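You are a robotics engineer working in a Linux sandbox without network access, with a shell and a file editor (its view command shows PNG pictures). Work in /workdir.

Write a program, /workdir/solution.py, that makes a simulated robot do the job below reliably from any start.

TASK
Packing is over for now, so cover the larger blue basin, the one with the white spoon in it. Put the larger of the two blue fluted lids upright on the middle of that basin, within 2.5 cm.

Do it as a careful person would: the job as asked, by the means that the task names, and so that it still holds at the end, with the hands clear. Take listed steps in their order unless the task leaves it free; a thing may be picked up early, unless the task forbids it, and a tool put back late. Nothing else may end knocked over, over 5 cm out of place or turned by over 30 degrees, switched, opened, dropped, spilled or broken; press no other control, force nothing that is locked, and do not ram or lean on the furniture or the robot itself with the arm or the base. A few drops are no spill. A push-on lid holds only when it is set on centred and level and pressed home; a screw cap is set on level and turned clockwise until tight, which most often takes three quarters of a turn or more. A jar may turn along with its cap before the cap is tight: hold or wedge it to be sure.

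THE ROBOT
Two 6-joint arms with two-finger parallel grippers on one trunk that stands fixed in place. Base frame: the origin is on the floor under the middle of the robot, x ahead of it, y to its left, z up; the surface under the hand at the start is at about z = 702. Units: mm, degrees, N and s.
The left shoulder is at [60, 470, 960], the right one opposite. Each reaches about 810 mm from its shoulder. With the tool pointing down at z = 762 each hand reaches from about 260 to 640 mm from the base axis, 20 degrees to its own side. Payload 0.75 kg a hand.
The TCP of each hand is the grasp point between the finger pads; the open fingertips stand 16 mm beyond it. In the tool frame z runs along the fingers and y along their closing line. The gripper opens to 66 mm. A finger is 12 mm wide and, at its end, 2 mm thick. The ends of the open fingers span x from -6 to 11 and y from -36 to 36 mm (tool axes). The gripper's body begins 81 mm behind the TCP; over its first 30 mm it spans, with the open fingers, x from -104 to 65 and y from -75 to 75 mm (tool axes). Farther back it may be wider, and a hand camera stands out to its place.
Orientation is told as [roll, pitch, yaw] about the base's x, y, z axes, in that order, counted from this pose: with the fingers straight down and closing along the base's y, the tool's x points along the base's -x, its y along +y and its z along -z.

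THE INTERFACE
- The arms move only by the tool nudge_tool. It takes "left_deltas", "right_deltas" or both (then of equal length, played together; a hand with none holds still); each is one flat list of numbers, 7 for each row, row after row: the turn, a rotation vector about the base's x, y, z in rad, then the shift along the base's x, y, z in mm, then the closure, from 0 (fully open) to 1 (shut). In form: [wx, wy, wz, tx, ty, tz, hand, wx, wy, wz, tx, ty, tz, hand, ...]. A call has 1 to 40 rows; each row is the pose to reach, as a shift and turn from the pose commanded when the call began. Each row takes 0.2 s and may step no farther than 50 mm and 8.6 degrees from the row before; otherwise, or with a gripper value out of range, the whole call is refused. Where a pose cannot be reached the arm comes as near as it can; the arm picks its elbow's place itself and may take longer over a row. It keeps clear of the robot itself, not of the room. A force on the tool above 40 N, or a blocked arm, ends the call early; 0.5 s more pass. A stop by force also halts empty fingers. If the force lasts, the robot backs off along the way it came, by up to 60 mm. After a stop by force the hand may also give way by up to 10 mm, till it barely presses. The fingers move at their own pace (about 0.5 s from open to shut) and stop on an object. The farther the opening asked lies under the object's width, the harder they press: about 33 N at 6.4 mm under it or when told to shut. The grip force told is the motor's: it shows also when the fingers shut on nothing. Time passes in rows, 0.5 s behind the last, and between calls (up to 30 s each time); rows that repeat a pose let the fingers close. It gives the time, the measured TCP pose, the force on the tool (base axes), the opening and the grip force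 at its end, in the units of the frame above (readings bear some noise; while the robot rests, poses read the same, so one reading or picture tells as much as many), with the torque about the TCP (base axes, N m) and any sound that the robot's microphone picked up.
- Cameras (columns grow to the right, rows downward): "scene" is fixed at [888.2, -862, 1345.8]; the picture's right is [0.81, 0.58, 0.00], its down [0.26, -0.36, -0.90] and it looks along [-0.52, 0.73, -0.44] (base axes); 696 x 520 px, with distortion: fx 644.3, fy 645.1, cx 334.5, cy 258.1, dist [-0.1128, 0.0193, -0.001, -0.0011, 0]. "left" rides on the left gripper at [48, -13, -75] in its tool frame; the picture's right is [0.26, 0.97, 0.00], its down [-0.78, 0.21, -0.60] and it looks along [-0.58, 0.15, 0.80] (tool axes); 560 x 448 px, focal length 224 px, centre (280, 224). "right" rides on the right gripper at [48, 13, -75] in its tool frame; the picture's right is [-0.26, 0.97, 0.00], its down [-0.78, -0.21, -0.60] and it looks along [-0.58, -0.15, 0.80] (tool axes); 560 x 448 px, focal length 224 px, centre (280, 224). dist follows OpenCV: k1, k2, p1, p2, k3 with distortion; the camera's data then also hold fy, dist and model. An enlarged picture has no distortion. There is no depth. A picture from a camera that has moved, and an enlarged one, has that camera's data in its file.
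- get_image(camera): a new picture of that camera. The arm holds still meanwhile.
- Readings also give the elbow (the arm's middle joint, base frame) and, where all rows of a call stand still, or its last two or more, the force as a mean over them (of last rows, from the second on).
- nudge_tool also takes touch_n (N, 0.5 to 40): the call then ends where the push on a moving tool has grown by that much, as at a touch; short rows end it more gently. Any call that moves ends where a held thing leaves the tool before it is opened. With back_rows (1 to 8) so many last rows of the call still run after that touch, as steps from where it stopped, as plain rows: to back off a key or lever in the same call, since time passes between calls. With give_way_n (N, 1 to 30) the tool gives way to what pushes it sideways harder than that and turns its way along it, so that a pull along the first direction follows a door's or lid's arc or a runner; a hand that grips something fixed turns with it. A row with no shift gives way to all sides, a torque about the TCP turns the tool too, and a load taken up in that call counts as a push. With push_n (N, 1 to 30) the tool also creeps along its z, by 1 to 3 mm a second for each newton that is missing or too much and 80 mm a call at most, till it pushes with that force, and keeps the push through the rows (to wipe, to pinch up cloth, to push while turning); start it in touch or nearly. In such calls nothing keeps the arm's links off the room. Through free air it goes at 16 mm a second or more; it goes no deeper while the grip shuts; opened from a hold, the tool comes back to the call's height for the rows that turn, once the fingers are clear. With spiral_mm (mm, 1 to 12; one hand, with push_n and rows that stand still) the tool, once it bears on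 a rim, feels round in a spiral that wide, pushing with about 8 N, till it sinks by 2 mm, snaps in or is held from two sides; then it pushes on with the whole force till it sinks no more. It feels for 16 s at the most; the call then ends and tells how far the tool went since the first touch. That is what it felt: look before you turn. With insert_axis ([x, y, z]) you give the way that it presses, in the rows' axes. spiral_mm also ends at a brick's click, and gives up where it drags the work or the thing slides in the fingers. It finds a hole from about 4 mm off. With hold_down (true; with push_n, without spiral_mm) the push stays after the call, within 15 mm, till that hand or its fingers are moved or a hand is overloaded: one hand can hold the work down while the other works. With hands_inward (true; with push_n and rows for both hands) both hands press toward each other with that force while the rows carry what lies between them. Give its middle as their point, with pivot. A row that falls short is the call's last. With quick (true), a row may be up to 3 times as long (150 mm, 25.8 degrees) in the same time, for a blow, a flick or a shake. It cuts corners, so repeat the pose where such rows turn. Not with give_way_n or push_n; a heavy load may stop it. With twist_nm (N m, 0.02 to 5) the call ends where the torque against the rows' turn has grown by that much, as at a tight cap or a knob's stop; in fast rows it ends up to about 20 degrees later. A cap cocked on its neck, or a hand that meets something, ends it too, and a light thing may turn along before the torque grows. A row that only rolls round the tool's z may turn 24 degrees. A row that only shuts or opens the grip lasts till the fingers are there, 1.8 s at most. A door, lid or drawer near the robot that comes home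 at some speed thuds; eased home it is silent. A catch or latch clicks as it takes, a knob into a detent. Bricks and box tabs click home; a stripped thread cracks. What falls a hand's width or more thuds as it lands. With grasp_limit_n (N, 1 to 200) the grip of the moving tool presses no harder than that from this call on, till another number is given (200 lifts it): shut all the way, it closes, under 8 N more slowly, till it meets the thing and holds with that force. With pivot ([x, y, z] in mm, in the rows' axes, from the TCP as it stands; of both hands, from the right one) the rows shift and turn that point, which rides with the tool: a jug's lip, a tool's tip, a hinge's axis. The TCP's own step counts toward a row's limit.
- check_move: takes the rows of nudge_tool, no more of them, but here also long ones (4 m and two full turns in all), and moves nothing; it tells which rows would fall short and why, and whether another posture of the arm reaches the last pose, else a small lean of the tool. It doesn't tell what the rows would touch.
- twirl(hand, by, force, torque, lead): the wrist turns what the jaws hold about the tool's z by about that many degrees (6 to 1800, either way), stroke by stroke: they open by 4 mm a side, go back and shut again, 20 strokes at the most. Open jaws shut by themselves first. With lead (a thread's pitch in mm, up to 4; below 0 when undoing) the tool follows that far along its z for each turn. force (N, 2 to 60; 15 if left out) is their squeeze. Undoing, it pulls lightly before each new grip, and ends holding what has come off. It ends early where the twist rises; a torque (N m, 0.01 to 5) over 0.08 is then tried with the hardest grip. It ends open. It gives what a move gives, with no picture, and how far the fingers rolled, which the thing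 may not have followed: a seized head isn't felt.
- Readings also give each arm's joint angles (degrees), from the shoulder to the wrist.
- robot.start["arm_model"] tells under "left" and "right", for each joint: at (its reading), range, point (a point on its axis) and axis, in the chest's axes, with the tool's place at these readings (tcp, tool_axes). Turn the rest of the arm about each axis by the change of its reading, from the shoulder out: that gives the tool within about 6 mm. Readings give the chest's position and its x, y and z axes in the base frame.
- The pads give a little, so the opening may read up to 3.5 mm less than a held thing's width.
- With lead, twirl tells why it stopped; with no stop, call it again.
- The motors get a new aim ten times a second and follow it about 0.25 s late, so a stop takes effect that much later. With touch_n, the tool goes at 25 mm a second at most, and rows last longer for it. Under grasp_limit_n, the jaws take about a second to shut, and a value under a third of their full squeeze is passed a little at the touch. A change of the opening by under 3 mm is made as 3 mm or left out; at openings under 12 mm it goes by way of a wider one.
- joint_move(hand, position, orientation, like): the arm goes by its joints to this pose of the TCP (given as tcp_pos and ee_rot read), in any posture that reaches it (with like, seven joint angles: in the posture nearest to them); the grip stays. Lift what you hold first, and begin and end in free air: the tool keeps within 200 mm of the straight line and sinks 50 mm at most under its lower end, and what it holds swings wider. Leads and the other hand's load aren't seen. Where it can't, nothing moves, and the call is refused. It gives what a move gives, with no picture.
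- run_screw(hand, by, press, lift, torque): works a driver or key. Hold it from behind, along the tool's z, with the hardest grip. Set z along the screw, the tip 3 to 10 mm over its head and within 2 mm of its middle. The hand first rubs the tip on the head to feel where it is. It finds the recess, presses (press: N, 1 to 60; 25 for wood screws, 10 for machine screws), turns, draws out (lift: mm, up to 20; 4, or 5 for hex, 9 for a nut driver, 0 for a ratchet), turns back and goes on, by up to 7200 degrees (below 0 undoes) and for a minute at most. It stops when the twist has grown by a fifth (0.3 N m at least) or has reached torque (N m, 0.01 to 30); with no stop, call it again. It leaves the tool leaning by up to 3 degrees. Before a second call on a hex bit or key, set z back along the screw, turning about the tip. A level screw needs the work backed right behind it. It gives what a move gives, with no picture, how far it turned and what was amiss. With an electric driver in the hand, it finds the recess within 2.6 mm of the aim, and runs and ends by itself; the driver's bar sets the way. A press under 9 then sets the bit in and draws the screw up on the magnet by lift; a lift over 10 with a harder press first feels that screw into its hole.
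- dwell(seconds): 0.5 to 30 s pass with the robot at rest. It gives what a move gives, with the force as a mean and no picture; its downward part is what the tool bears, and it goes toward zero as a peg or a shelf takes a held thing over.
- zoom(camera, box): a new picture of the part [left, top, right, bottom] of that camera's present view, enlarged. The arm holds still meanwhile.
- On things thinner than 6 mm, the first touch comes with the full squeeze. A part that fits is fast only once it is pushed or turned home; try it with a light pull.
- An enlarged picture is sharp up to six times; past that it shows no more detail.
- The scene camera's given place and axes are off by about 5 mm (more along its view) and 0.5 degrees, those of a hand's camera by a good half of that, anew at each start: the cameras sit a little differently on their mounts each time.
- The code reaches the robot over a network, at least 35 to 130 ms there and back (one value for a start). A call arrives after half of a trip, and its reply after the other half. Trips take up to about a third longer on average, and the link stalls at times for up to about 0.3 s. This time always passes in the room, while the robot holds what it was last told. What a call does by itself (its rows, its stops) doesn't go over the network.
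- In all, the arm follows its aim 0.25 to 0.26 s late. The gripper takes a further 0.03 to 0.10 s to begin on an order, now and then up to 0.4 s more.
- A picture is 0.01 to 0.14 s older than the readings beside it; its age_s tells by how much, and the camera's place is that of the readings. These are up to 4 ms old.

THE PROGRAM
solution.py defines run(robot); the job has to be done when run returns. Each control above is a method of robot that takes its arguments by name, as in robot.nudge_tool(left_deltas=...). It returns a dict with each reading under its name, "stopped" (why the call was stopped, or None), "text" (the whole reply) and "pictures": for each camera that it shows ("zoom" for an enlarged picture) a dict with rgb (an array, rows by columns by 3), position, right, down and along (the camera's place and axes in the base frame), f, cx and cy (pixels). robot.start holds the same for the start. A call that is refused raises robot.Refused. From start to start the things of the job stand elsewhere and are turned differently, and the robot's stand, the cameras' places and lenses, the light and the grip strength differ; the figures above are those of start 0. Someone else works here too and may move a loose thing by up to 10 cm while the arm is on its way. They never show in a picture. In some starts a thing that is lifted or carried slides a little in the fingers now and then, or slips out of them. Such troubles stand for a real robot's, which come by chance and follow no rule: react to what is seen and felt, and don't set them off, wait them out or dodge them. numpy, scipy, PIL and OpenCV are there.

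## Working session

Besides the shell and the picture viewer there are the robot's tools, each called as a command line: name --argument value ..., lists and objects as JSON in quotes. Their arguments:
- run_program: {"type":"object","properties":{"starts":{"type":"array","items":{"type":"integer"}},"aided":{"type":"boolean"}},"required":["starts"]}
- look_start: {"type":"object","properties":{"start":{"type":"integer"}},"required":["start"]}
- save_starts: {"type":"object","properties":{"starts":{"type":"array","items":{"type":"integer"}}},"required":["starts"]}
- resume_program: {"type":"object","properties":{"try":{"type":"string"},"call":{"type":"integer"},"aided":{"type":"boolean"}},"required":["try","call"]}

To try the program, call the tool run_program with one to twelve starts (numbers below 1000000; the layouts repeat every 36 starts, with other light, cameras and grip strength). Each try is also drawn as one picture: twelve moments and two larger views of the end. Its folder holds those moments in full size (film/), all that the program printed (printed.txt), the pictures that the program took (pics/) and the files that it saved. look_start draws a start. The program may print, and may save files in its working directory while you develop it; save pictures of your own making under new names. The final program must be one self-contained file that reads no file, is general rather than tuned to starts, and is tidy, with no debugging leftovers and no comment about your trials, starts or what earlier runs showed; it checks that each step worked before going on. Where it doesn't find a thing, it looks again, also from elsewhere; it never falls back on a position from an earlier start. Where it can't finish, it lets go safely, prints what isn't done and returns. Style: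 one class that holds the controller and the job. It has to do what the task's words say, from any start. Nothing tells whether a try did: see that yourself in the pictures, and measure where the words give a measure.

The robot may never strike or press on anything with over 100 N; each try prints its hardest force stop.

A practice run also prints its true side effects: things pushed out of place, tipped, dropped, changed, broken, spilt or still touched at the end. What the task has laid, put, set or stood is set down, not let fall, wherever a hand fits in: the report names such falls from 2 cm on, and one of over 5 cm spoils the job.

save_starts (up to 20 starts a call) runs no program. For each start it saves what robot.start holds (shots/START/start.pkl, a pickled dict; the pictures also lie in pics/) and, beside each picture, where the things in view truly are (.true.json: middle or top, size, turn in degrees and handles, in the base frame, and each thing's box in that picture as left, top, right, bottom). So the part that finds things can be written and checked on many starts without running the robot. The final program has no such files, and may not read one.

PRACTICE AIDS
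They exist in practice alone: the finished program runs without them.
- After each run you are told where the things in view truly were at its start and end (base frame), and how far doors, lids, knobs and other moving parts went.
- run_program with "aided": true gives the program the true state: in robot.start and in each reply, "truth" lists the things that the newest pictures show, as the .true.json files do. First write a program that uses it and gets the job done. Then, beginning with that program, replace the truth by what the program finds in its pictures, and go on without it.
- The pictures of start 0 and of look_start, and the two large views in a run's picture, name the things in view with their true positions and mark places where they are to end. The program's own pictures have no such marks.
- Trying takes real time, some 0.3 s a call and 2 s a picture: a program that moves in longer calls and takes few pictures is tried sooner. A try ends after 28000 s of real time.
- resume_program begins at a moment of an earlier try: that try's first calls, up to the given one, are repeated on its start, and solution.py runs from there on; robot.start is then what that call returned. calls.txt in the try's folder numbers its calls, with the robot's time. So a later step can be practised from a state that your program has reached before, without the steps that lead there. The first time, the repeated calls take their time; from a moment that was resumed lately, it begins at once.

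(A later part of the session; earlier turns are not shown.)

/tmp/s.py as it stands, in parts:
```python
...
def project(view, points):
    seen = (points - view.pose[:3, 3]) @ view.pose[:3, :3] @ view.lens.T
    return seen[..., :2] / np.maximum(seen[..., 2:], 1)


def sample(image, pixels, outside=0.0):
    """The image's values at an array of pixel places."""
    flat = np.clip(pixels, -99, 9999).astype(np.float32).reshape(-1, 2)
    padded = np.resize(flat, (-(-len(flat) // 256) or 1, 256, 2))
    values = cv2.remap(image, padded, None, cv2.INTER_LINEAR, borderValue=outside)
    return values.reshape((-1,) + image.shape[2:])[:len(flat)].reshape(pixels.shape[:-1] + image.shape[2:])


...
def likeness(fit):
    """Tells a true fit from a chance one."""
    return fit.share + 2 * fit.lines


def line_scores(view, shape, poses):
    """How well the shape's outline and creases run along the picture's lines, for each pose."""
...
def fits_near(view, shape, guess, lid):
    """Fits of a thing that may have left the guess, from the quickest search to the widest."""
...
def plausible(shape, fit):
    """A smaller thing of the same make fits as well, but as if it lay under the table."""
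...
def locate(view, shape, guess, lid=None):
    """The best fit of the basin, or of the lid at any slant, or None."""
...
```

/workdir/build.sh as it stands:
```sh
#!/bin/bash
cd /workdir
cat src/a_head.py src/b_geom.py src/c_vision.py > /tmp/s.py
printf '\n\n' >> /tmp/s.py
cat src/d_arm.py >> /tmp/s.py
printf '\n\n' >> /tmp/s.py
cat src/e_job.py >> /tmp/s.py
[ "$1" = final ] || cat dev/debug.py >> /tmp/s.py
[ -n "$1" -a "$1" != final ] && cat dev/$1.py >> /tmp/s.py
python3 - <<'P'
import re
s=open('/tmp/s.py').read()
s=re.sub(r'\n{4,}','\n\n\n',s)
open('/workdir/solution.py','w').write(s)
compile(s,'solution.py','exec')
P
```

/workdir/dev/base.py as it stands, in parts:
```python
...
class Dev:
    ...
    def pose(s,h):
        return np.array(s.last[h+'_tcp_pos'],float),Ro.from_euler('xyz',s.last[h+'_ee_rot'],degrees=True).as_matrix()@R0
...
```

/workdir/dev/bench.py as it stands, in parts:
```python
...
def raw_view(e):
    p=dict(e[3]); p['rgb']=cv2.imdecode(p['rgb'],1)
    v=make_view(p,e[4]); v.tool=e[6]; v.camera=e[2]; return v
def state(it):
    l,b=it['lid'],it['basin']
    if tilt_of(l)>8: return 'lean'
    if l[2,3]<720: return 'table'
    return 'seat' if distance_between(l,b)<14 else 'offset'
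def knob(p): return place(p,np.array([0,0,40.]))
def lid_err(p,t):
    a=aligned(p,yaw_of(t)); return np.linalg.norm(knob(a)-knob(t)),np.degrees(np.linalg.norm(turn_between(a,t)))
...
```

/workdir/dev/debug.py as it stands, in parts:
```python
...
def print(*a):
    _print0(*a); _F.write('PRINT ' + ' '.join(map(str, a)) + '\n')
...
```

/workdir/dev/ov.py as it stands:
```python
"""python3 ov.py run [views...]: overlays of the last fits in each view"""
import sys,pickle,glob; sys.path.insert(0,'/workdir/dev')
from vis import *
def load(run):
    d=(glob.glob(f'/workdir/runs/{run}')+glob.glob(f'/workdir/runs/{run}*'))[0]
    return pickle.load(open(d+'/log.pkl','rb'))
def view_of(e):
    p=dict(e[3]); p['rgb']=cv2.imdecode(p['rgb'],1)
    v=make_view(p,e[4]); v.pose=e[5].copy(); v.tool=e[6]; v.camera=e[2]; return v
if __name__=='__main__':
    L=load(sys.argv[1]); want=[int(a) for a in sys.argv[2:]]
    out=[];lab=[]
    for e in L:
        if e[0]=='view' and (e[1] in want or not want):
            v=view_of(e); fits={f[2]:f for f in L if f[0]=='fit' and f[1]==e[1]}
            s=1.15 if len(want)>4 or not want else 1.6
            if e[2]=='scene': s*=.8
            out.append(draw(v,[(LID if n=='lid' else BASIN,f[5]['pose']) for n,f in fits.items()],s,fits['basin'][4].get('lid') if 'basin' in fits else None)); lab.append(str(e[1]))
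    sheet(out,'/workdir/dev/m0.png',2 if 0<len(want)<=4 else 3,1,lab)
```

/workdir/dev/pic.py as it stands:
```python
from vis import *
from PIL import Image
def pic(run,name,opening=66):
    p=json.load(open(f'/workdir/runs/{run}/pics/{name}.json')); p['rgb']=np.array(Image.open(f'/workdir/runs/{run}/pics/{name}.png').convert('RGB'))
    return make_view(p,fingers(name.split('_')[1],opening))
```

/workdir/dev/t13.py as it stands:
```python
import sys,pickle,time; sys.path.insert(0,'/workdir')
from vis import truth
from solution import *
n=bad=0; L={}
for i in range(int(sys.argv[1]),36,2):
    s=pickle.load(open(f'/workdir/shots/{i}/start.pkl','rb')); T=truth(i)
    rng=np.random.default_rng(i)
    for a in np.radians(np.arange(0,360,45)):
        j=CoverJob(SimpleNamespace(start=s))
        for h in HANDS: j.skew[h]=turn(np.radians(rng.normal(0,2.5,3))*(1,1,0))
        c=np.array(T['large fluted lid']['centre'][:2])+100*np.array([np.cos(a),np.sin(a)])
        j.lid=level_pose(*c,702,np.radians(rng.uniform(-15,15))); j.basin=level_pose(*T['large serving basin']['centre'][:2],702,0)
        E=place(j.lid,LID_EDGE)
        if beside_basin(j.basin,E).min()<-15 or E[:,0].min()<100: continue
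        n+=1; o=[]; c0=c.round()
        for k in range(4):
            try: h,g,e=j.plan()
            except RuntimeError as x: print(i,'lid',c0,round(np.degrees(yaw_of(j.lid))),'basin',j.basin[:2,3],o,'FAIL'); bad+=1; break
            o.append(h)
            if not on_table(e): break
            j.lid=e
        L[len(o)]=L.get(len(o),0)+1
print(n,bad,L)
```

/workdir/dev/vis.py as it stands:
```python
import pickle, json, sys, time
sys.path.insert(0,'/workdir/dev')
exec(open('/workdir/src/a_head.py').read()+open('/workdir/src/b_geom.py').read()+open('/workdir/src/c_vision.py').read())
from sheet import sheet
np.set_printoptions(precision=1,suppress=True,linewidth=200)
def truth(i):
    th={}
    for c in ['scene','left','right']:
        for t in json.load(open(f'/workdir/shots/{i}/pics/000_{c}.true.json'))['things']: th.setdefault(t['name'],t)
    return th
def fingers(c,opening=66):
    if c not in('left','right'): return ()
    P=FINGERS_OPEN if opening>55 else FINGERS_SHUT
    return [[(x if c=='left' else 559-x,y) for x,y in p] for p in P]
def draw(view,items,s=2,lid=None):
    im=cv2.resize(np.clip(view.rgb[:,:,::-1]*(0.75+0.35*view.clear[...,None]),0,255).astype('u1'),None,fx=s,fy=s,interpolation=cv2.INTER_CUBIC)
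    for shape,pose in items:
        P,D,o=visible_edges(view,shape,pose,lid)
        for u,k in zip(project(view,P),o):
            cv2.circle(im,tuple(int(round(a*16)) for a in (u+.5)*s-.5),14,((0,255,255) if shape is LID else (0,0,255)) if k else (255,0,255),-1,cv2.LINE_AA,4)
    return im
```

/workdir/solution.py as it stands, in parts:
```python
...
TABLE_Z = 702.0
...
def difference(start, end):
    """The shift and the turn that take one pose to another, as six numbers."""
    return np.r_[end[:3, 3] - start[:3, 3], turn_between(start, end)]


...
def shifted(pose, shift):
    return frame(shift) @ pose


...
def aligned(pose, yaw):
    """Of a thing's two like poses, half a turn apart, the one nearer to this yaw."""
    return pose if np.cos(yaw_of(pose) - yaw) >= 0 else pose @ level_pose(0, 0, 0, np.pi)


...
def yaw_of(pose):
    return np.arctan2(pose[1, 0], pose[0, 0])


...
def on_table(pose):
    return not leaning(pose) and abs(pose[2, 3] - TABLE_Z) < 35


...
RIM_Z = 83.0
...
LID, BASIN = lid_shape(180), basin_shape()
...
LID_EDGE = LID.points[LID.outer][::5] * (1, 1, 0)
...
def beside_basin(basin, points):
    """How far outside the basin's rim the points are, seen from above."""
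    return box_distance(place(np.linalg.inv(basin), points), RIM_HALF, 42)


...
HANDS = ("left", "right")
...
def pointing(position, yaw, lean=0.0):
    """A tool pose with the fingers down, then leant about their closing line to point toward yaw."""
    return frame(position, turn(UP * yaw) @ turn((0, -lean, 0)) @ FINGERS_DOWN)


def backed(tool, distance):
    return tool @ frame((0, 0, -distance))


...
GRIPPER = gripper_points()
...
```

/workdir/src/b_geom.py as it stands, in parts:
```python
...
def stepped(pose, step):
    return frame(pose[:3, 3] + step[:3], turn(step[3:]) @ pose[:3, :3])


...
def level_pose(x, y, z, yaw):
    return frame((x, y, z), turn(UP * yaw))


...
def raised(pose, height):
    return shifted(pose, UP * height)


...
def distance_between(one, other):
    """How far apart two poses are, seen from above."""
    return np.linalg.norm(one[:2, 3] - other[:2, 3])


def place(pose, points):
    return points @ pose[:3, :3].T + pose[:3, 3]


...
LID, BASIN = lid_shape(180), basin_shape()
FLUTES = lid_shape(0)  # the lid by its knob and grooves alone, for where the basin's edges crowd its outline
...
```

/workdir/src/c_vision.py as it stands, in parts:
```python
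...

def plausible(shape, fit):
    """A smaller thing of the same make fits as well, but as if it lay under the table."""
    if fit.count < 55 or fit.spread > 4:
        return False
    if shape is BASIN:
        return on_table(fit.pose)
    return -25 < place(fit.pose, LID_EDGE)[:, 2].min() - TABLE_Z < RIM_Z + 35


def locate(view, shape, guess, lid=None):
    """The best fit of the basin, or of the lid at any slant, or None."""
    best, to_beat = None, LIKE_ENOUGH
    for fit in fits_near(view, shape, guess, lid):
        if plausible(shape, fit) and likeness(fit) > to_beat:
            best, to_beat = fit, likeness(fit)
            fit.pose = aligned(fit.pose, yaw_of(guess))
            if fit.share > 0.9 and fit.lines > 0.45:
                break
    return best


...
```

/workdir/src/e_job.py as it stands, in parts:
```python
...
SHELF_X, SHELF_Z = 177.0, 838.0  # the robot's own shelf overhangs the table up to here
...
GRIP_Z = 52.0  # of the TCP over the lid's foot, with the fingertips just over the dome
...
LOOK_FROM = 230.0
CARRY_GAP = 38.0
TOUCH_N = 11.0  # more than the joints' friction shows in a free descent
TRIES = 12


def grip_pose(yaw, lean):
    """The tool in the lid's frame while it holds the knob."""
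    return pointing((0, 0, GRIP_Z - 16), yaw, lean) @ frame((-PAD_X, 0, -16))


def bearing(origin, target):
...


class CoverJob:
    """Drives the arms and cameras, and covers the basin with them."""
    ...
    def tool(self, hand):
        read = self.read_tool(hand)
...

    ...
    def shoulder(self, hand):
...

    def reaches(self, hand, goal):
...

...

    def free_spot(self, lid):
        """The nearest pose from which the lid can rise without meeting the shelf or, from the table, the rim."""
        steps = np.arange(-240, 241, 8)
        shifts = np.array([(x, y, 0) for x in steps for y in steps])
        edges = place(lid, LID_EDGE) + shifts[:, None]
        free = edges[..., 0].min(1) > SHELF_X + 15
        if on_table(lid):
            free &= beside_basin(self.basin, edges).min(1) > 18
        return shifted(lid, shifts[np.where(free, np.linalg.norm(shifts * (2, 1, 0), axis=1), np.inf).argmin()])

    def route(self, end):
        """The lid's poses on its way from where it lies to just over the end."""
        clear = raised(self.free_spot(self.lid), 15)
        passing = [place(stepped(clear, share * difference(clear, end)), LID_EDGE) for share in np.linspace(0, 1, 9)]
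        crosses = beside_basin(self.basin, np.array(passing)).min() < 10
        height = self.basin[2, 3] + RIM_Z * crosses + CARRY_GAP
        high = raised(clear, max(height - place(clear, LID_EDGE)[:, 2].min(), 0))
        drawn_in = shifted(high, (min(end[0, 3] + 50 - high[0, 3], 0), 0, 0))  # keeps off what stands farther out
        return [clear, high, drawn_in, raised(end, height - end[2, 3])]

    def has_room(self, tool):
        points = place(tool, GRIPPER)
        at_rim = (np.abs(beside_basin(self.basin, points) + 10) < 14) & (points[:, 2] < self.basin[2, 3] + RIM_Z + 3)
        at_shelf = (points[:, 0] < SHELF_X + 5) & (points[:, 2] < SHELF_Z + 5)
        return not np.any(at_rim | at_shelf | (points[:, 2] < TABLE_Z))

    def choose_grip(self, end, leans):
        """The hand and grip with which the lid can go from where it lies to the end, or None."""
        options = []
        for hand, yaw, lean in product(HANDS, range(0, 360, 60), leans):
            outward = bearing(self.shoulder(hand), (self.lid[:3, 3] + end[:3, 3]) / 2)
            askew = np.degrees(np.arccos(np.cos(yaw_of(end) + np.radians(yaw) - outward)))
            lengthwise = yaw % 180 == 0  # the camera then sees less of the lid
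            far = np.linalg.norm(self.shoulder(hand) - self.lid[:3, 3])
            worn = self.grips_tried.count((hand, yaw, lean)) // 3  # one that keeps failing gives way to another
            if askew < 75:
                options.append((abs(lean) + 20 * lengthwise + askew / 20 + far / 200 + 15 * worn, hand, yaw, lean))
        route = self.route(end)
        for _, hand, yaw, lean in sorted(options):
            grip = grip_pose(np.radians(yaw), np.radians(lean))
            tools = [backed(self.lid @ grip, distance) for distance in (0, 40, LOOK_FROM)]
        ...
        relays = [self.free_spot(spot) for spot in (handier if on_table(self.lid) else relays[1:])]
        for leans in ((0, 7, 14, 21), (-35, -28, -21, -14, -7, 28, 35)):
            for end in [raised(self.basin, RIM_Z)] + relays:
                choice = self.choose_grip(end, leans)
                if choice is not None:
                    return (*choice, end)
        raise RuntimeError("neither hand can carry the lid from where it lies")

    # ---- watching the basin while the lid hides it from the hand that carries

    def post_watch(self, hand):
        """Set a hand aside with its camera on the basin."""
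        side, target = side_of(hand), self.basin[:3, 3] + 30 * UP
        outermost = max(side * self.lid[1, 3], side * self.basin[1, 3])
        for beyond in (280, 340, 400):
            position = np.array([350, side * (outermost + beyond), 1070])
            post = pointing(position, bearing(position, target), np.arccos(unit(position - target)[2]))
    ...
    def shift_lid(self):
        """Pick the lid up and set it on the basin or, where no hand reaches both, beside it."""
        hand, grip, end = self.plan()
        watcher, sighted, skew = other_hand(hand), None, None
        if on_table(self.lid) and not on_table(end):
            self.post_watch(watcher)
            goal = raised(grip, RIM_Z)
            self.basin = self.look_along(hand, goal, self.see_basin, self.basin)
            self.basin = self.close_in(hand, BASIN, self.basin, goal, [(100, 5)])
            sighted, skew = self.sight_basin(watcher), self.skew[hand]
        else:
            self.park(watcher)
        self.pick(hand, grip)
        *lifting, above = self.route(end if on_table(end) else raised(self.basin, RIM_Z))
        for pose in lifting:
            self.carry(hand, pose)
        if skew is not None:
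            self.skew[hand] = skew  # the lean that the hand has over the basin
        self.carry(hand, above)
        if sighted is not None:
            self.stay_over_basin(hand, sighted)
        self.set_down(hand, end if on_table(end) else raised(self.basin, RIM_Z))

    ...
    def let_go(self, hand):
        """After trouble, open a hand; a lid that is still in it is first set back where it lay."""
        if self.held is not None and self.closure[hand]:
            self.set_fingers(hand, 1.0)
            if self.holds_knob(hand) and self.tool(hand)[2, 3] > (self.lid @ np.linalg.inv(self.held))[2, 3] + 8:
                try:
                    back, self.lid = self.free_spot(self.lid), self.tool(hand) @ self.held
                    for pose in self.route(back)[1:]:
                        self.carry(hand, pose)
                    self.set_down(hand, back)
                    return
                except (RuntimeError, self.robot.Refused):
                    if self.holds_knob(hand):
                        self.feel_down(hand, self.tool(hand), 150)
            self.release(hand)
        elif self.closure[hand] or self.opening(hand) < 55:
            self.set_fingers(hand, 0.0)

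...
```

View /workdir/dev/m0.png

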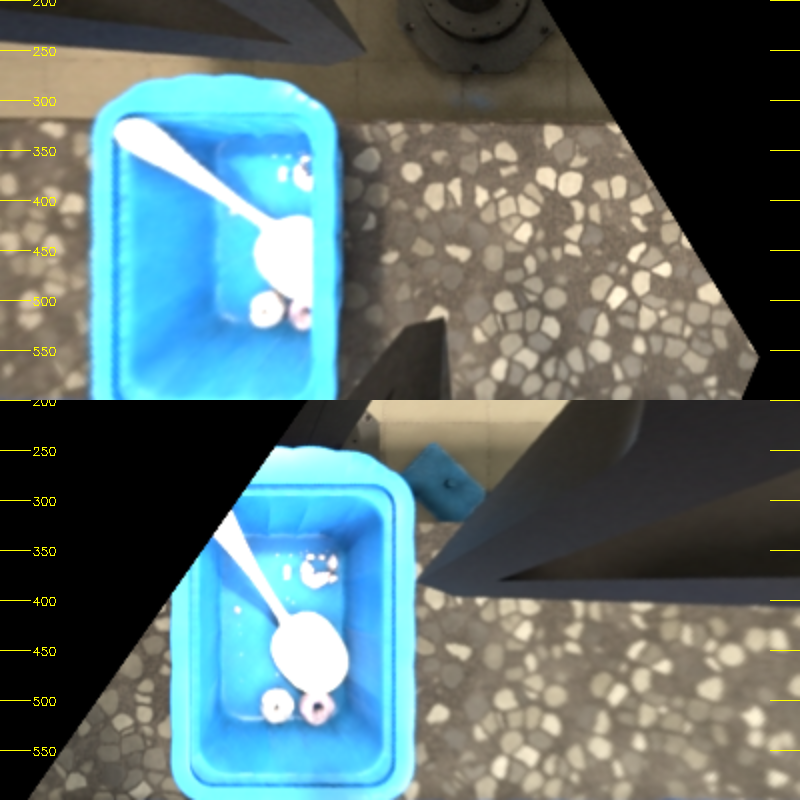

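```bash
cd /workdir/dev && python3 bench.py && cat > b6.py <<'P'
from bench import *
from pic import pic
I=pickle.load(open('bench.pkl','rb'))
rng=np.random.default_rng(0)
gx,gy=np.meshgrid(np.linspace(-85,85,18),np.linspace(-50,50,11)); TOP=np.c_[gx.ravel(),gy.ravel(),np.full(gx.size,28.)]
def stats(v,f):
    px=project(v,place(f.pose,TOP)); ok=sample(v.clear,px)>.99
    return f.share,f.lines,f.inner,line_scores(v,FLUTES,f.pose[None])[0],(sample(v.blue,px)[ok]).mean() if ok.any() else 1
R=[]
k,n=int(sys.argv[1]),int(sys.argv[2])
for it in I[k::n]:
    s=state(it); v=raw_view(it['e']); t=it['lid']; B=it['basin']; tag=f"{it['run']}:{it['k']} {s}"
    if it['kind']=='basin':
        if s!='table': continue
        for f in fits_near(v,LID,raised(B,80),None):
            if plausible(LID,f) and likeness(f)>1.3 and distance_between(f.pose,t)>60: R.append(('false',tag,stats(v,f)))
    elif not it['absent']:
        f=locate(v,LID,stepped(t,np.r_[rng.normal(0,5,3),rng.normal(0,.03,3)]))
        if f is not None: R.append((s,tag,stats(v,f),lid_err(f.pose,t)))
if k==0:
  for nme in '070_right 075_left 082_right 086_right 089_right 101_right 110_right 112_right 140_right 142_right'.split():
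    v=pic('012_start388',nme)
    for f in fits_near(v,LID,level_pose(426,-120,782,0),None):
        if plausible(LID,f) and likeness(f)>1.3: R.append(('false',nme,stats(v,f)))
pickle.dump(R,open(f'b6_{k}.pkl','wb'))
P
nproc; time (for k in 0 1 2 3; do timeout 550 python3 b6.py $k 4 & done; wait)
```

```text
517 430 Counter({('lid', 'seat', False): 102, ('lid', 'table', False): 82, ('basin', 'seat', False): 66, ('basin', 'table', False): 64, ('lid', 'offset', False): 42, ('lid', 'lean', False): 35, ('basin', 'offset', False): 23, ('basin', 'lean', False): 16})
2
real	7m24.329s
user	13m51.690s
sys	0m11.449s
```

```bash
cd /workdir/dev && python3 - <<'P'
import pickle,numpy as np
np.set_printoptions(precision=2,suppress=True,linewidth=200)
R=sum((pickle.load(open(f'b6_{k}.pkl','rb')) for k in range(4)),[])
for s in ('false','table','seat','offset','lean'):
    X=np.array([r[2] for r in R if r[0]==s]); print(s,len(X),'share lines inner flutes blue')
    for q in (0,2,10,50,90,98,100): print('  ',q,np.percentile(X,q,axis=0))
print()
for r in sorted([r for r in R if r[0]!='false'],key=lambda r:r[2][3])[:14]: print(r[0],r[1],np.array(r[2]),np.array(r[3]))
print()
for r in sorted([r for r in R if r[0]=='false'],key=lambda r:-r[2][3])[:8]: print(r[0],r[1],np.array(r[2]))
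print()
for r in sorted([r for r in R if r[0]=='false'],key=lambda r:-r[2][0]-2*r[2][1])[:8]: print(r[0],r[1],np.array(r[2]))
P
```

```text
false 105 share lines inner flutes blue
   0 [ 0.55  0.31  0.1  -0.12  0.63]
   2 [ 0.56  0.34  0.12 -0.09  0.72]
   10 [ 0.62  0.39  0.17 -0.07  0.73]
   50 [ 0.87  0.51  0.24 -0.01  0.77]
   90 [0.99 0.54 0.35 0.06 0.83]
   98 [1.   0.55 0.4  0.16 0.86]
   100 [1.   0.57 0.46 0.24 0.95]
table 82 share lines inner flutes blue
   0 [0.75 0.54 0.63 0.38 0.43]
   2 [0.8  0.57 0.68 0.44 0.84]
   10 [0.97 0.61 0.72 0.46 0.97]
   50 [0.99 0.65 0.82 0.51 0.99]
   90 [1.   0.67 0.89 0.55 0.99]
   98 [1.   0.69 0.9  0.56 1.  ]
   100 [1.   0.7  0.93 0.57 1.  ]
seat 102 share lines inner flutes blue
   0 [0.56 0.5  0.34 0.17 0.69]
   2 [0.62 0.55 0.37 0.2  0.82]
   10 [0.69 0.59 0.49 0.38 0.94]
   50 [0.81 0.65 0.72 0.5  0.97]
   90 [0.92 0.71 0.82 0.57 0.99]
   98 [0.99 0.74 0.86 0.58 1.  ]
   100 [1.   0.76 0.88 0.6  1.  ]
offset 42 share lines inner flutes blue
   0 [0.53 0.49 0.48 0.13 0.78]
   2 [0.65 0.54 0.55 0.37 0.87]
   10 [0.78 0.56 0.72 0.49 0.93]
   50 [0.92 0.61 0.83 0.53 0.98]
   90 [0.97 0.64 0.88 0.57 0.99]
   98 [0.99 0.66 0.9  0.57 1.  ]
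   100 [0.99 0.66 0.92 0.58 1.  ]
lean 35 share lines inner flutes blue
   0 [0.61 0.51 0.34 0.23 0.96]
   2 [0.65 0.52 0.35 0.27 0.96]
   10 [0.75 0.55 0.47 0.31 0.98]
   50 [0.89 0.6  0.63 0.5  0.99]
   90 [0.96 0.67 0.78 0.57 1.  ]
   98 [0.99 0.69 0.81 0.6  1.  ]
   100 [1.   0.69 0.83 0.61 1.  ]

offset 009_start31:152 offset [0.95 0.6  0.48 0.13 0.78] [13.51  2.58]
seat 009_start31:31 seat [0.88 0.63 0.42 0.17 0.84] [10.41  8.46]
seat 009_start31:81 seat [0.88 0.63 0.56 0.19 0.96] [11.31  6.64]
seat 010_start7:124 seat [0.68 0.56 0.35 0.2  1.  ] [27.76  3.87]
lean 009_start11:100 lean [0.66 0.54 0.34 0.23 0.99] [12.88 15.54]
seat 011_start27:40 seat [0.72 0.5  0.34 0.27 0.99] [12.4  6. ]
seat 009_start31:197 seat [0.94 0.61 0.53 0.28 0.97] [15.15  2.52]
lean 010_start4:143 lean [0.95 0.56 0.54 0.29 0.99] [6.61 0.61]
seat 009_start31:83 seat [0.77 0.55 0.46 0.29 0.97] [22.39  6.12]
lean 010_start4:103 lean [1.   0.6  0.44 0.29 1.  ] [5.88 1.38]
seat 010_start14:59 seat [0.87 0.58 0.46 0.29 1.  ] [20.49  7.14]
lean 009_start11:18 lean [0.94 0.58 0.48 0.31 0.99] [14.11  2.69]
seat 009_start31:117 seat [0.88 0.64 0.71 0.31 0.96] [13.37  3.4 ]
lean 009_start11:95 lean [0.93 0.57 0.35 0.31 0.99] [13.7   2.54]

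false 011_start13:17 table [0.6  0.38 0.34 0.24 0.95]
false 011_start1:14 table [0.63 0.41 0.29 0.2  0.8 ]
false 070_right [0.75 0.38 0.24 0.16 0.84]
false 010_start25:121 table [0.7  0.32 0.46 0.15 0.79]
false 011_start19:36 table [0.76 0.34 0.34 0.11 0.8 ]
false 009_start7:3 table [0.85 0.5  0.27 0.1  0.83]
false 010_start25:13 table [0.89 0.52 0.35 0.08 0.63]
false 010_start25:13 table [0.59 0.35 0.29 0.07 0.82]

false 010_start25:121 table [0.99 0.57 0.23 0.05 0.78]
false 010_start25:13 table [0.97 0.57 0.27 0.06 0.76]
false 010_start7:11 table [ 0.99  0.55  0.19 -0.01  0.79]
false 009_start20:3 table [ 0.99  0.54  0.18 -0.01  0.74]
false 011_start27:22 table [ 0.99  0.54  0.19 -0.05  0.73]
false 009_start14:119 table [0.97 0.55 0.38 0.06 0.76]
false 009_start20:29 table [ 0.99  0.53  0.2  -0.01  0.73]
false 010_start4:154 table [0.99 0.54 0.33 0.01 0.79]
```

```bash
cd /workdir && python3 - <<'P'
s=open('src/c_vision.py').read()
s=s.replace('''def plausible(shape, fit):
    """A smaller thing of the same make fits as well, but as if it lay under the table."""
    if fit.count < 55 or fit.spread > 4:
        return False
    if shape is BASIN:
        return on_table(fit.pose)
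    return -25 < place(fit.pose, LID_EDGE)[:, 2].min() - TABLE_Z < RIM_Z + 35
''','''def plausible(view, shape, fit):
    """Rules out look-alikes.

    A smaller thing of the same make fits as well, but as if it lay under the table. The open basin's recess has
    the lid's outline, but neither grooves nor knob.
    """
    if fit.count < 55 or fit.spread > 4:
        return False
    if shape is BASIN:
        return on_table(fit.pose)
    height = place(fit.pose, LID_EDGE)[:, 2].min() - TABLE_Z
    return -25 < height < RIM_Z + 35 and line_scores(view, FLUTES, fit.pose[None])[0] > 0.22
''')
s=s.replace("if plausible(shape, fit) and likeness(fit) > to_beat:","if likeness(fit) > to_beat and plausible(view, shape, fit):")
open('src/c_vision.py','w').write(s)

s=open('src/e_job.py').read()
a=s.index("    def free_spot(self, lid):"); b=s.index("    # ---- watching the basin")
new='''    def free_spot(self, lid):
        """The nearest pose from which the lid can rise without meeting the shelf or, from the table, the rim.

        It is never nearer to the robot, where the table ends.
        """
        steps = np.arange(-240, 241, 8)
        shifts = np.array([(x, y, 0) for x in steps[steps >= 0] for y in steps])
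        edges = place(lid, LID_EDGE) + shifts[:, None]
        free = edges[..., 0].min(1) > SHELF_X + 15
        if on_table(lid):
            free &= beside_basin(self.basin, edges).min(1) > 18
        return shifted(lid, shifts[np.where(free, np.linalg.norm(shifts * (2, 1, 0), axis=1), np.inf).argmin()])

    def route(self, start, end):
        """The lid's poses on its way from the start to just over the end."""
        clear = raised(self.free_spot(start), 15)
        passing = [place(stepped(clear, share * difference(clear, end)), LID_EDGE) for share in np.linspace(0, 1, 9)]
        crosses = beside_basin(self.basin, np.array(passing)).min() < 10
        height = self.basin[2, 3] + RIM_Z * crosses + CARRY_GAP
        high = raised(clear, max(height - place(clear, LID_EDGE)[:, 2].min(), 0))
        drawn_in = shifted(high, (min(end[0, 3] + 50 - high[0, 3], 0), 0, 0))  # keeps off what stands farther out
        return [clear, high, drawn_in, raised(end, height - end[2, 3])]

    def has_room(self, tool):
        points = place(tool, GRIPPER)
        at_rim = (np.abs(beside_basin(self.basin, points) + 10) < 14) & (points[:, 2] < self.basin[2, 3] + RIM_Z + 3)
        at_shelf = (points[:, 0] < SHELF_X + 5) & (points[:, 2] < SHELF_Z + 5)
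        return not np.any(at_rim | at_shelf | (points[:, 2] < TABLE_Z))

    def choose_grip(self, start, end, leans):
        """The hand, yaw and lean of a grip with which the lid can go from the start to the end, or None."""
        options = []
        for hand, yaw, lean in product(HANDS, range(0, 360, 60), leans):
            outward = bearing(self.shoulder(hand), (start[:3, 3] + end[:3, 3]) / 2)
            askew = np.degrees(np.arccos(np.cos(yaw_of(end) + np.radians(yaw) - outward)))
            lengthwise = yaw % 180 == 0  # the camera then sees less of the lid
            far = np.linalg.norm(self.shoulder(hand) - start[:3, 3])
            worn = self.grips_tried.count((hand, yaw, lean)) // 3  # one that keeps failing gives way to another
            if askew < 75:
                options.append((abs(lean) + 20 * lengthwise + askew / 20 + far / 200 + 15 * worn, hand, yaw, lean))
        route = self.route(start, end)
        for _, hand, yaw, lean in sorted(options):
            grip = grip_pose(yaw, lean)
            tools = [backed(start @ grip, distance) for distance in (0, 40, LOOK_FROM)]
            tools += [backed(end @ grip, distance) for distance in (0, 40, 100 if on_table(end) else LOOK_FROM)]
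            tools += [pose @ grip for pose in route]
            if all(self.has_room(tool) and self.reaches(hand, tool) for tool in tools):
                return hand, yaw, lean
        return None

    def relay_spots(self):
        """Places beside the basin that are handier than the lid's.

        The table may end just before the basin's foot, so they keep the lid's middle well beyond that line.
        """
        x, y = self.basin[:2, 3]
        side = np.sign(self.lid[1, 3] - y)
        spots = [self.free_spot(level_pose(x - nearer, y + side * beside, TABLE_Z, yaw_of(self.basin)))
                 for nearer in (15, 40) for beside in (205, 260, 320, 400)]
        if on_table(self.lid):
            return [spot for spot in spots if distance_between(spot, self.lid) > 20]
        return [spot for spot in spots if side * (spot[1, 3] - y) > 240]

    def plan(self):
        """The hand, grip and end of the next move: onto the basin, or else to a spot from which it can get there."""
        self.basin = aligned(self.basin, yaw_of(self.lid))
        seat, spots = raised(self.basin, RIM_Z), self.relay_spots()
        for leans, end in product((SLIGHT_LEANS, SLIGHT_LEANS + STEEP_LEANS), [seat] + spots):
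            choice = self.choose_grip(self.lid, end, leans)
            if choice is not None and (end is seat or not on_table(self.lid) or self.choose_grip(end, seat, leans)):
                self.grips_tried.append(choice)
                return choice[0], grip_pose(*choice[1:]), end
        raise RuntimeError("neither hand can carry the lid from where it lies")

'''
s=s[:a]+new+s[b:]
s=s.replace('''    """The tool in the lid's frame while it holds the knob."""
    return pointing((0, 0, GRIP_Z - 16), yaw, lean) @''','''    """The tool in the lid's frame while it holds the knob; the angles are in degrees."""
    return pointing((0, 0, GRIP_Z - 16), np.radians(yaw), np.radians(lean)) @''')
s=s.replace("TRIES = 12\n","SLIGHT_LEANS, STEEP_LEANS = (0, 7, 14, 21), (-35, -28, -21, -14, -7, 28, 35)\nTRIES = 12\n")
s=s.replace("self.route(end if on_table(end) else raised(self.basin, RIM_Z))","self.route(self.lid, end if on_table(end) else raised(self.basin, RIM_Z))")
s=s.replace("""                    back, self.lid = self.free_spot(self.lid), self.tool(hand) @ self.held
                    for pose in self.route(back)[1:]:
""","""                    back = self.free_spot(self.lid)
                    for pose in self.route(self.tool(hand) @ self.held, back)[1:]:
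""")
open('src/e_job.py','w').write(s)
P
./build.sh final; cat dev/t4.py; cat > dev/t18.py <<'P'
import sys,pickle,time; sys.path.insert(0,'/workdir')
from vis import truth
from solution import *
for i in range(int(sys.argv[1]),36,2):
    s=pickle.load(open(f'/workdir/shots/{i}/start.pkl','rb')); T=truth(i)
    j=CoverJob(SimpleNamespace(start=s))
    j.lid=level_pose(*T['large fluted lid']['centre'][:2],702,0); j.basin=level_pose(*T['large serving basin']['centre'][:2],702,0)
    o=[]; c0=j.lid[:2,3].copy(); t=time.process_time()
    for k in range(4):
        try: h,g,e=j.plan()
        except RuntimeError as x: o.append('FAIL'); break
        o.append((j.grips_tried[-1],e[:2,3].round().tolist()))
        if not on_table(e): break
        j.lid=e
    if len(o)>1 or o[0][0][2]>21: print(i,c0,o,round(time.process_time()-t,1))
P
cd dev; (python3 t18.py 0 & python3 t18.py 1; wait)
```

```text
import sys,pickle,time; sys.path.insert(0,'/workdir')
from vis import truth
from solution import *
for i in range(36):
    s=pickle.load(open(f'/workdir/shots/{i}/start.pkl','rb')); T=truth(i)
    j=CoverJob(SimpleNamespace(start=s))
    j.lid=level_pose(*T['large fluted lid']['centre'][:2],702,0); j.basin=level_pose(*T['large serving basin']['centre'][:2],702,0)
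    o=[]; t=time.time()
    posts=[]
    j.travel=lambda h,p,*a: posts.append(p[:3,3].round().tolist()); j.park=lambda h: posts.append('PARK')
    for k in range(4):
        try: h,g,e=j.plan()
        except RuntimeError as x: o.append(str(x)); break
        o.append((h,round(np.degrees(np.arctan2(-g[0,1],g[1,1]))),round(np.degrees(np.arccos(-g[2,2]))),e[:3,3].round().tolist()))
        if not on_table(e): j.post_watch(other_hand(h)); break
        j.lid=e
    sys.stdout.write(f'{i} {o} {posts} {time.time()-t:.1f}\n')
3 [336. 272.] [(('left', 300, 0), [325.0, 48.0]), (('right', 60, 7), [340.0, -157.0])] 0.5
5 [306. 196.] [(('left', 300, 0), [375.0, 42.0]), (('right', 60, 14), [390.0, -163.0])] 0.6
13 [373. 171.] [(('left', 300, 0), [393.0, 85.0]), (('right', 60, 21), [408.0, -120.0])] 0.5
19 [347. 277.] [(('left', 300, 0), [375.0, 68.0]), (('right', 60, 14), [390.0, -137.0])] 0.6
35 [390. 229.] [(('left', 300, 0), [425.0, 28.0]), (('right', 60, 14), [440.0, -177.0])] 0.5
0 [329. 133.] [(('left', 300, 0), [375.0, 78.0]), (('right', 60, 21), [390.0, -127.0])] 0.7
4 [369. 165.] [(('left', 300, 0), [425.0, 52.0]), (('right', 60, 21), [440.0, -153.0])] 0.6
10 [320. 140.] [(('left', 300, 0), [375.0, 63.0]), (('right', 60, 14), [390.0, -142.0])] 0.7
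26 [370. 234.] [(('left', 300, 28), [440.0, -89.0])] 1.6
28 [453. 306.] [(('left', 300, 0), [386.0, 85.0]), (('right', 60, 21), [426.0, -120.0])] 1.1
```

```bash
cd /workdir/dev && sed -i 's/o.append(h)/o.append(h); Q[j.grips_tried[-1][1:]]+=1/; s/^n=bad=0; L={}/n=bad=0; L={}\nfrom collections import Counter; Q=Counter()/; s/^print(n,bad,L)/print(n,bad,L,sorted(Q.items()))/' t13.py && time (python3 t13.py 0 & python3 t13.py 1 ; wait)
```

```text
118 0 {1: 65, 2: 52, 3: 1} [((0, -14), 4), ((0, 0), 5), ((0, 21), 1), ((60, 0), 3), ((60, 7), 23), ((60, 14), 27), ((60, 21), 16), ((120, 7), 1), ((120, 14), 2), ((120, 21), 1), ((120, 28), 1), ((240, 0), 1), ((240, 7), 5), ((240, 14), 2), ((240, 21), 1), ((240, 28), 1), ((300, 0), 38), ((300, 7), 14), ((300, 14), 16), ((300, 21), 10)]
26 lid [470. 234.] 4 basin [440. -89.] [] FAIL
115 1 {2: 39, 1: 75, 0: 1} [((0, -14), 3), ((0, 0), 2), ((0, 14), 1), ((60, 0), 2), ((60, 7), 15), ((60, 14), 17), ((60, 21), 22), ((120, 7), 4), ((120, 14), 1), ((120, 21), 1), ((120, 35), 1), ((240, 7), 6), ((240, 14), 1), ((240, 21), 2), ((300, -14), 1), ((300, 0), 29), ((300, 7), 12), ((300, 14), 12), ((300, 21), 12), ((300, 28), 4), ((300, 35), 5)]
real	0m55.824s
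user	1m29.187s
sys	0m7.787s
```

```bash
cd /workdir/dev && cat > t19.py <<'P'
import sys,pickle,time; sys.path.insert(0,'/workdir')
from solution import *
s=pickle.load(open(f'/workdir/shots/26/start.pkl','rb'))
j=CoverJob(SimpleNamespace(start=s)); j.basin=level_pose(440,-89,702,0); seat=raised(j.basin,83)
def show(a,end,hand,yaws):
  route=j.route(a,end)
  for yaw in yaws:
    for lean in (7,14,21,28,35,42):
        grip=grip_pose(yaw,lean)
        tools=[backed(a@grip,d) for d in (0,40,LOOK_FROM)]+[backed(end@grip,d) for d in (0,40,LOOK_FROM)]+[p@grip for p in route]
        print(hand,yaw,lean,''.join('.' if j.has_room(t) else 'X' for t in tools),''.join('.' if j.reaches(hand,t) else 'R' for t in tools))
show(level_pose(470,234,702,0),seat,'left',(300,))
show(level_pose(400,116,702,0),seat,'right',(60,))
show(level_pose(400,102,702,0),seat,'right',(60,))
show(level_pose(370,116,702,0),seat,'right',(60,))
P
python3 t19.py
```

```text
left 300 7 .......... ...RRR...R
left 300 14 .......... ...RRR...R
left 300 21 .......... ...RRR...R
left 300 28 .......... ..........
left 300 35 .......... ..........
left 300 42 .......... ..........
right 60 7 .......... RRR...RRR.
right 60 14 .......... RRR...RRR.
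right 60 21 .......... RR....RRR.
right 60 28 .......... R.........
right 60 35 X......... ..........
right 60 42 X.....X... ..........
right 60 7 .......... RRR...RRR.
right 60 14 .......... RRR...RRR.
right 60 21 .......... R.....RRR.
right 60 28 .......... ..........
right 60 35 .......... ..........
right 60 42 X.....X... ..........
right 60 7 .......... RRR...RRR.
right 60 14 .......... RRR...RRR.
right 60 21 .......... R.....RRR.
right 60 28 .......... ..........
right 60 35 X......... ..........
right 60 42 X.....X... ..........
```

```bash
cd /workdir && sed -i 's/(-35, -28, -21, -14, -7, 28, 35)$/(-35, -28, -21, -14, -7, 28, 35, 42)/' src/e_job.py && cat dev/debug.py dev/drops.py && cat > dev/steep.py <<'P'

SLIGHT_LEANS, STEEP_LEANS = (35, 42), (28, 21, 14, 7, 0)
P
./build.sh steep
```

```text
# ==== debug wrapper (dev builds only)
import pickle as _pk, traceback as _tb
np.set_printoptions(precision=1, suppress=True, linewidth=200)
_LOG = []
def _show(p):
    return f'{p[:3,3]} yaw {np.degrees(yaw_of(p)):.1f} tilt {np.degrees(turn_between(level_pose(0,0,0,yaw_of(p)),p))[:2]}'
_fit0 = fit_edges
def fit_edges(view, shape, guess, *a, **kw):
    kw = dict(zip(('reach', 'doubt', 'lid'), a), **kw)
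    r = _fit0(view, shape, guess, **kw)
    k = getattr(view, 'index', -1)
    _LOG.append(('fit', k, shape.name, guess, dict(kw, flutes=shape is FLUTES), vars(r)))
    if r.share > 0.5 or shape is FLUTES and r.inner > .3: _F.write(f'  fit v{k} {shape.name} {_show(r.pose)} d {np.linalg.norm(r.pose[:3,3]-guess[:3,3]):.1f} sh {r.share:.2f} n {r.count} sp {r.spread:.1f} in {r.inner:.2f} ls {r.lines:.2f}\n')
    return r
_mv0 = make_view
def make_view(picture, covered=()):
    v = _mv0(picture, covered); v.picture = picture; v.covered = covered
    return v
_look0 = CoverJob.look
def _look(self, camera, *a, **k):
    g0 = self.robot.get_image; got = []
    class R:
        def get_image(_, **kw): got.append(g0(**kw)); return got[0]
    r0 = self.robot; self.robot = R()
    try: v = _look0(self, camera, *a, **k)
    finally: self.robot = r0
    tr = got[0].get('truth') or []
    if isinstance(tr, dict): tr = tr.get('things', [])
    tr = {t['name']: t for t in tr if t['name'].startswith('large')}
    now = ' '.join(f"{n[6]}:{t['centre']} y{t['yaw']} t{t['tilt']}" for n, t in sorted(tr.items()))
    if len(tr) == 2 and now != getattr(self, '_now', None) and not any(self.closure.values()): _F.write('TRUE ' + now + '\n'); self._now = now
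    v.index = sum(e[0] == 'view' for e in _LOG)
    ok, png = cv2.imencode('.png', np.asarray(v.picture['rgb']))
    _LOG.append(('view', v.index, camera, dict(v.picture, rgb=png), v.covered, v.pose.copy(), self.tool(camera) if camera in HANDS else None, tr))
    _F.write(f'look v{v.index} {camera} t {self.reading["clock"]}\n')
    return v
CoverJob.look = _look
_glide0 = CoverJob.glide
def _glide(self, hand, goal, *a, **k):
    e0 = difference(self.tool(hand), goal); t0 = self.read_tool(hand); tr0 = self.trail[hand].copy()
    try:
        return _glide0(self, hand, goal, *a, **k)
    finally:
        e = difference(self.tool(hand), goal)
        _LOG.append(('glide', hand, t0, tr0, self.as_read(hand, goal), self.read_tool(hand), self.closure[hand]))
        _F.write(f'    glide {hand} to {goal[:3,3]} way {e0[:3]} err {e[:3]} {np.degrees(e[3:])} F {self.reading[hand+"_wrist_force"]} op {self.opening(hand)} {self.reading["stopped"] or ""}\n')
CoverJob.glide = _glide
_send0 = CoverJob.send
def _send(self, hand, steps):
    _send0(self, hand, steps)
    if len(steps) == 3 and steps[2][2] == -2: _F.write(f'      creep {self.tool(hand)[:3,3]} F {self.reading[hand+"_wrist_force"]}\n')
CoverJob.send = _send
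def _trace(name):
    f0 = getattr(CoverJob, name, None)
    if f0 is None: return
    def f(self, *a, **k):
        _F.write(f'> {name} {[x if isinstance(x,(str,float,int)) else getattr(x,"name","") for x in a]}\n')
        r = f0(self, *a, **k)
        _F.write(f'< {name} {_show(r) if isinstance(r,np.ndarray) and r.shape==(4,4) else r if isinstance(r,(bool,str,type(None))) else ""} op {self.opening("left")} {self.opening("right")}\n')
        return r
    setattr(CoverJob, name, f)
for _n in 'find see_lid see_basin pick shift_lid close_in sight_basin check_hold keep_watch feel_down set_down covered'.split(): _trace(_n)
_print0 = print
def print(*a):
    _print0(*a); _F.write('PRINT ' + ' '.join(map(str, a)) + '\n')
_run0 = run
def run(robot):
    global _F
    _F = open('trace.txt', 'w'); del _LOG[:]
    try:
        _run0(robot)
    except Exception:
        print(_tb.format_exc()[-700:])
    finally:
        _F.close(); _pk.dump(_LOG, open('log.pkl', 'wb'))

_plan0 = CoverJob.plan
def _plan(self):
    h, g, e = _plan0(self)
    _F.write(f'PLAN {h} yaw {np.degrees(np.arctan2(-g[0,1], g[1,1])):.0f} lean {np.degrees(np.arccos(-g[2,2])):.0f} end {_show(e)}\n')
    return h, g, e
CoverJob.plan = _plan

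_slid0 = after_sliding
def after_sliding(view, tool, lid):
    p = _slid0(view, tool, lid); _LOG.append(('held', view.index, lid, p))
    if p is not lid: _F.write(f'SLID v{view.index} {difference(lid,p)[:3]} {np.degrees(difference(lid,p)[5]):.0f}\n')
    return p


# ==== experiment: forced drops
def _drop(job, dx, dy, yaw, gap):
    hand, grip, end = job.plan()
    if on_table(end): job.shift_lid(); return False
    job.park(other_hand(hand)); job.pick(hand, grip)
    where = shifted(raised(job.basin, RIM_Z), (dx, dy, 0)) @ level_pose(0, 0, 0, np.radians(yaw))
    for pose in job.route(raised(job.basin, RIM_Z)): job.carry(hand, pose)
    job.carry(hand, raised(where, max(gap, 30))); job.carry(hand, raised(where, gap))
    _F.write(f'DROP {dx} {dy} {yaw} {gap}\n')
    job.release(hand)
    return True
def _exp(robot):
    job = CoverJob(robot)
    rng = np.random.default_rng(int(abs(robot.start['left_tcp_pos'][0] * 10 + robot.start['right_tcp_pos'][2] * 1000)))
    job.basin = job.find(BASIN, None, job.see_basin); job.lid = job.find(LID, None, job.see_lid)
    n = 0
    for _ in range(7):
        dy = rng.choice(DYS) + rng.uniform(-8, 8); dx = -dy * rng.uniform(-0.1, 0.45)
        try:
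            if not _drop(job, round(dx), round(dy), round(rng.uniform(-4, 4)), 38):
                job.lid = job.find(LID, job.lid, job.see_lid); continue
            n += 1
        except RuntimeError as e: print('setup', e)
        job.run()
        if n >= 2 or not job.covered(): break
DYS = [50, 90, 100, 110, 125, 140, 155]
_run0 = _exp
```

run_program --starts '[26,35,388,4,0]' --aided true

```text
start 26: the program ran to its end; ended at 109 s after 65 calls; force stops 0; side effects: none; picture: runs/013_start26/film.png
truly, at the start (base frame, mm): large fluted lid middle [370.0, 234.0, 726.0], turned -90.0 degrees; large serving basin middle [440.0, -89.0, 743.0], turned -90.0 degrees; serving spoon middle [413.0, -98.0, 747.0], turned 39.0 degrees; icing crumb middle [385.0, -84.0, 707.0], turned -92.0 degrees; broken biscuit middle [388.0, -57.0, 709.0], turned -92.0 degrees; icing crumb middle [376.0, -39.0, 708.0], turned -92.0 degrees; ring biscuit middle [516.0, -95.0, 711.0], turned -92.0 degrees; ring biscuit middle [517.0, -56.0, 712.0], turned -92.0 degrees; crumpled film bag middle [683.0, 267.0, 710.0], its own corners [[642.0, 213.0, 710.0], [711.0, 206.0, 711.0], [723.0, 316.0, 709.0], [653.0, 323.0, 709.0]], 100% lying open
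truly, at the end (base frame, mm): large fluted lid middle [437.0, -87.0, 806.0], turned -90.0 degrees; large serving basin middle [439.0, -89.0, 743.0], turned -90.0 degrees; serving spoon middle [418.0, -94.0, 746.0], turned 41.0 degrees; taped biscuit carton middle [756.0, -39.0, 822.0], turned -88.0 degrees
Done: the large lid lies on the middle of the large basin.

start 35: the program ran to its end; ended at 351 s after 175 calls; force stops 0; side effects: none; picture: runs/013_start35/film.png
truly, at the start (base frame, mm): large fluted lid middle [390.0, 229.0, 726.0], turned -90.0 degrees; large serving basin middle [440.0, -177.0, 743.0], turned -90.0 degrees; serving spoon middle [413.0, -186.0, 747.0], turned 39.0 degrees; icing crumb middle [376.0, -127.0, 708.0], turned -92.0 degrees; broken biscuit middle [388.0, -145.0, 709.0], turned -92.0 degrees; ring biscuit middle [517.0, -144.0, 712.0], turned -92.0 degrees; ring biscuit middle [516.0, -183.0, 711.0], turned -92.0 degrees
truly, at the end (base frame, mm): large fluted lid middle [428.0, -178.0, 807.0], turned -90.0 degrees; large serving basin middle [440.0, -177.0, 743.0], turned -90.0 degrees; serving spoon middle [415.0, -185.0, 747.0], turned 38.0 degrees; taped biscuit carton middle [756.0, 11.0, 822.0], turned -88.0 degrees
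Starting afresh, since the lid is no longer where it was.
Starting afresh, since the lid is no longer where it was.
Starting afresh, since the lid is no longer where it was.
Starting afresh, since the lid is no longer where it was.
Done: the large lid lies on the middle of the large basin.

start 388: the program ran to its end; ended at 173 s after 103 calls; force stops 0; side effects: none; picture: runs/013_start388/film.png
truly, at the start (base frame, mm): large fluted lid middle [453.0, 306.0, 726.0], turned -90.0 degrees; large serving basin middle [426.0, -120.0, 743.0], turned -90.0 degrees; icing crumb middle [362.0, -70.0, 708.0], turned -92.0 degrees; icing crumb middle [378.0, -70.0, 708.0], turned -93.0 degrees; broken biscuit middle [374.0, -88.0, 709.0], turned -92.0 degrees; icing crumb middle [371.0, -115.0, 707.0], turned -92.0 degrees; serving spoon middle [399.0, -129.0, 747.0], turned 39.0 degrees; ring biscuit middle [503.0, -87.0, 712.0], turned -92.0 degrees; ring biscuit middle [502.0, -126.0, 711.0], turned -92.0 degrees
truly, at the end (base frame, mm): large fluted lid middle [426.0, -131.0, 809.0], turned -85.0 degrees; large serving basin middle [426.0, -120.0, 743.0], turned -90.0 degrees; taped biscuit carton middle [806.0, -39.0, 822.0], turned -88.0 degrees
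Starting afresh, since the left arm was stopped: stopped in row 4 (left hand): the held thing left the tool; the commanded pose is now the measured one.
Done: the large lid lies on the middle of the large basin.

start 4: the program ran to its end; ended at 413 s after 192 calls; force stops 0; side effects: none; picture: runs/013_start4/film.png
truly, at the start (base frame, mm): large fluted lid middle [369.0, 165.0, 726.0], turned -90.0 degrees; large serving basin middle [440.0, -153.0, 743.0], turned -90.0 degrees; serving spoon middle [413.0, -162.0, 747.0], turned 39.0 degrees; icing crumb middle [385.0, -148.0, 707.0], turned -92.0 degrees; broken biscuit middle [388.0, -121.0, 709.0], turned -92.0 degrees; icing crumb middle [370.0, -124.0, 707.0], turned -92.0 degrees; icing crumb middle [371.0, -114.0, 707.0], turned -92.0 degrees; icing crumb middle [392.0, -103.0, 708.0], turned -93.0 degrees; icing crumb middle [376.0, -103.0, 708.0], turned -92.0 degrees; ring biscuit middle [516.0, -159.0, 711.0], turned -92.0 degrees; ring biscuit middle [517.0, -120.0, 712.0], turned -92.0 degrees; taped biscuit carton middle [756.0, 11.0, 822.0], turned -88.0 degrees
truly, at the end (base frame, mm): large fluted lid middle [438.0, -146.0, 809.0], turned -93.0 degrees; large serving basin middle [440.0, -153.0, 743.0], turned -90.0 degrees; serving spoon middle [414.0, -162.0, 747.0], turned 39.0 degrees; taped biscuit carton middle [756.0, 11.0, 822.0], turned -88.0 degrees
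Starting afresh, since things are no longer where they were.
Starting afresh, since things are no longer where they were.
Starting afresh, since things are no longer where they were.
Starting afresh, since the lid is no longer where it was.
Starting afresh, since things are no longer where they were.
Starting afresh, since the left arm was stopped: stopped in row 3 (left hand): the held thing left the tool; the commanded pose is now the measured one.
Done: the large lid lies on the middle of the large basin.

start 0: the program ran to its end; ended at 265 s after 129 calls; force stops 0; side effects: none; picture: runs/013_start0/film.png
truly, at the start (base frame, mm): large fluted lid middle [329.0, 133.0, 726.0], turned -90.0 degrees; large serving basin middle [390.0, -127.0, 743.0], turned -90.0 degrees; serving spoon middle [363.0, -136.0, 747.0], turned 39.0 degrees; icing crumb middle [335.0, -122.0, 707.0], turned -92.0 degrees; broken biscuit middle [338.0, -95.0, 709.0], turned -92.0 degrees; ring biscuit middle [466.0, -133.0, 711.0], turned -92.0 degrees; icing crumb middle [320.0, -98.0, 707.0], turned -92.0 degrees; icing crumb middle [321.0, -88.0, 707.0], turned -92.0 degrees; icing crumb middle [342.0, -77.0, 708.0], turned -93.0 degrees; icing crumb middle [326.0, -77.0, 708.0], turned -92.0 degrees; ring biscuit middle [467.0, -94.0, 712.0], turned -92.0 degrees; crumpled film bag middle [633.0, 317.0, 710.0], its own corners [[592.0, 263.0, 710.0], [661.0, 256.0, 711.0], [673.0, 366.0, 709.0], [603.0, 373.0, 709.0]], 100% lying open; taped biscuit carton middle [706.0, 11.0, 822.0], turned -88.0 degrees
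truly, at the end (base frame, mm): large fluted lid middle [389.0, -125.0, 802.0], turned -91.0 degrees; large serving basin middle [390.0, -127.0, 743.0], turned -90.0 degrees; taped biscuit carton middle [706.0, 11.0, 822.0], turned -88.0 degrees
Starting afresh, since the lid is no longer where it was.
Starting afresh, since the lid is no longer where it was.
Starting afresh, since the lid is no longer where it was.
Done: the large lid lies on the middle of the large basin.
```

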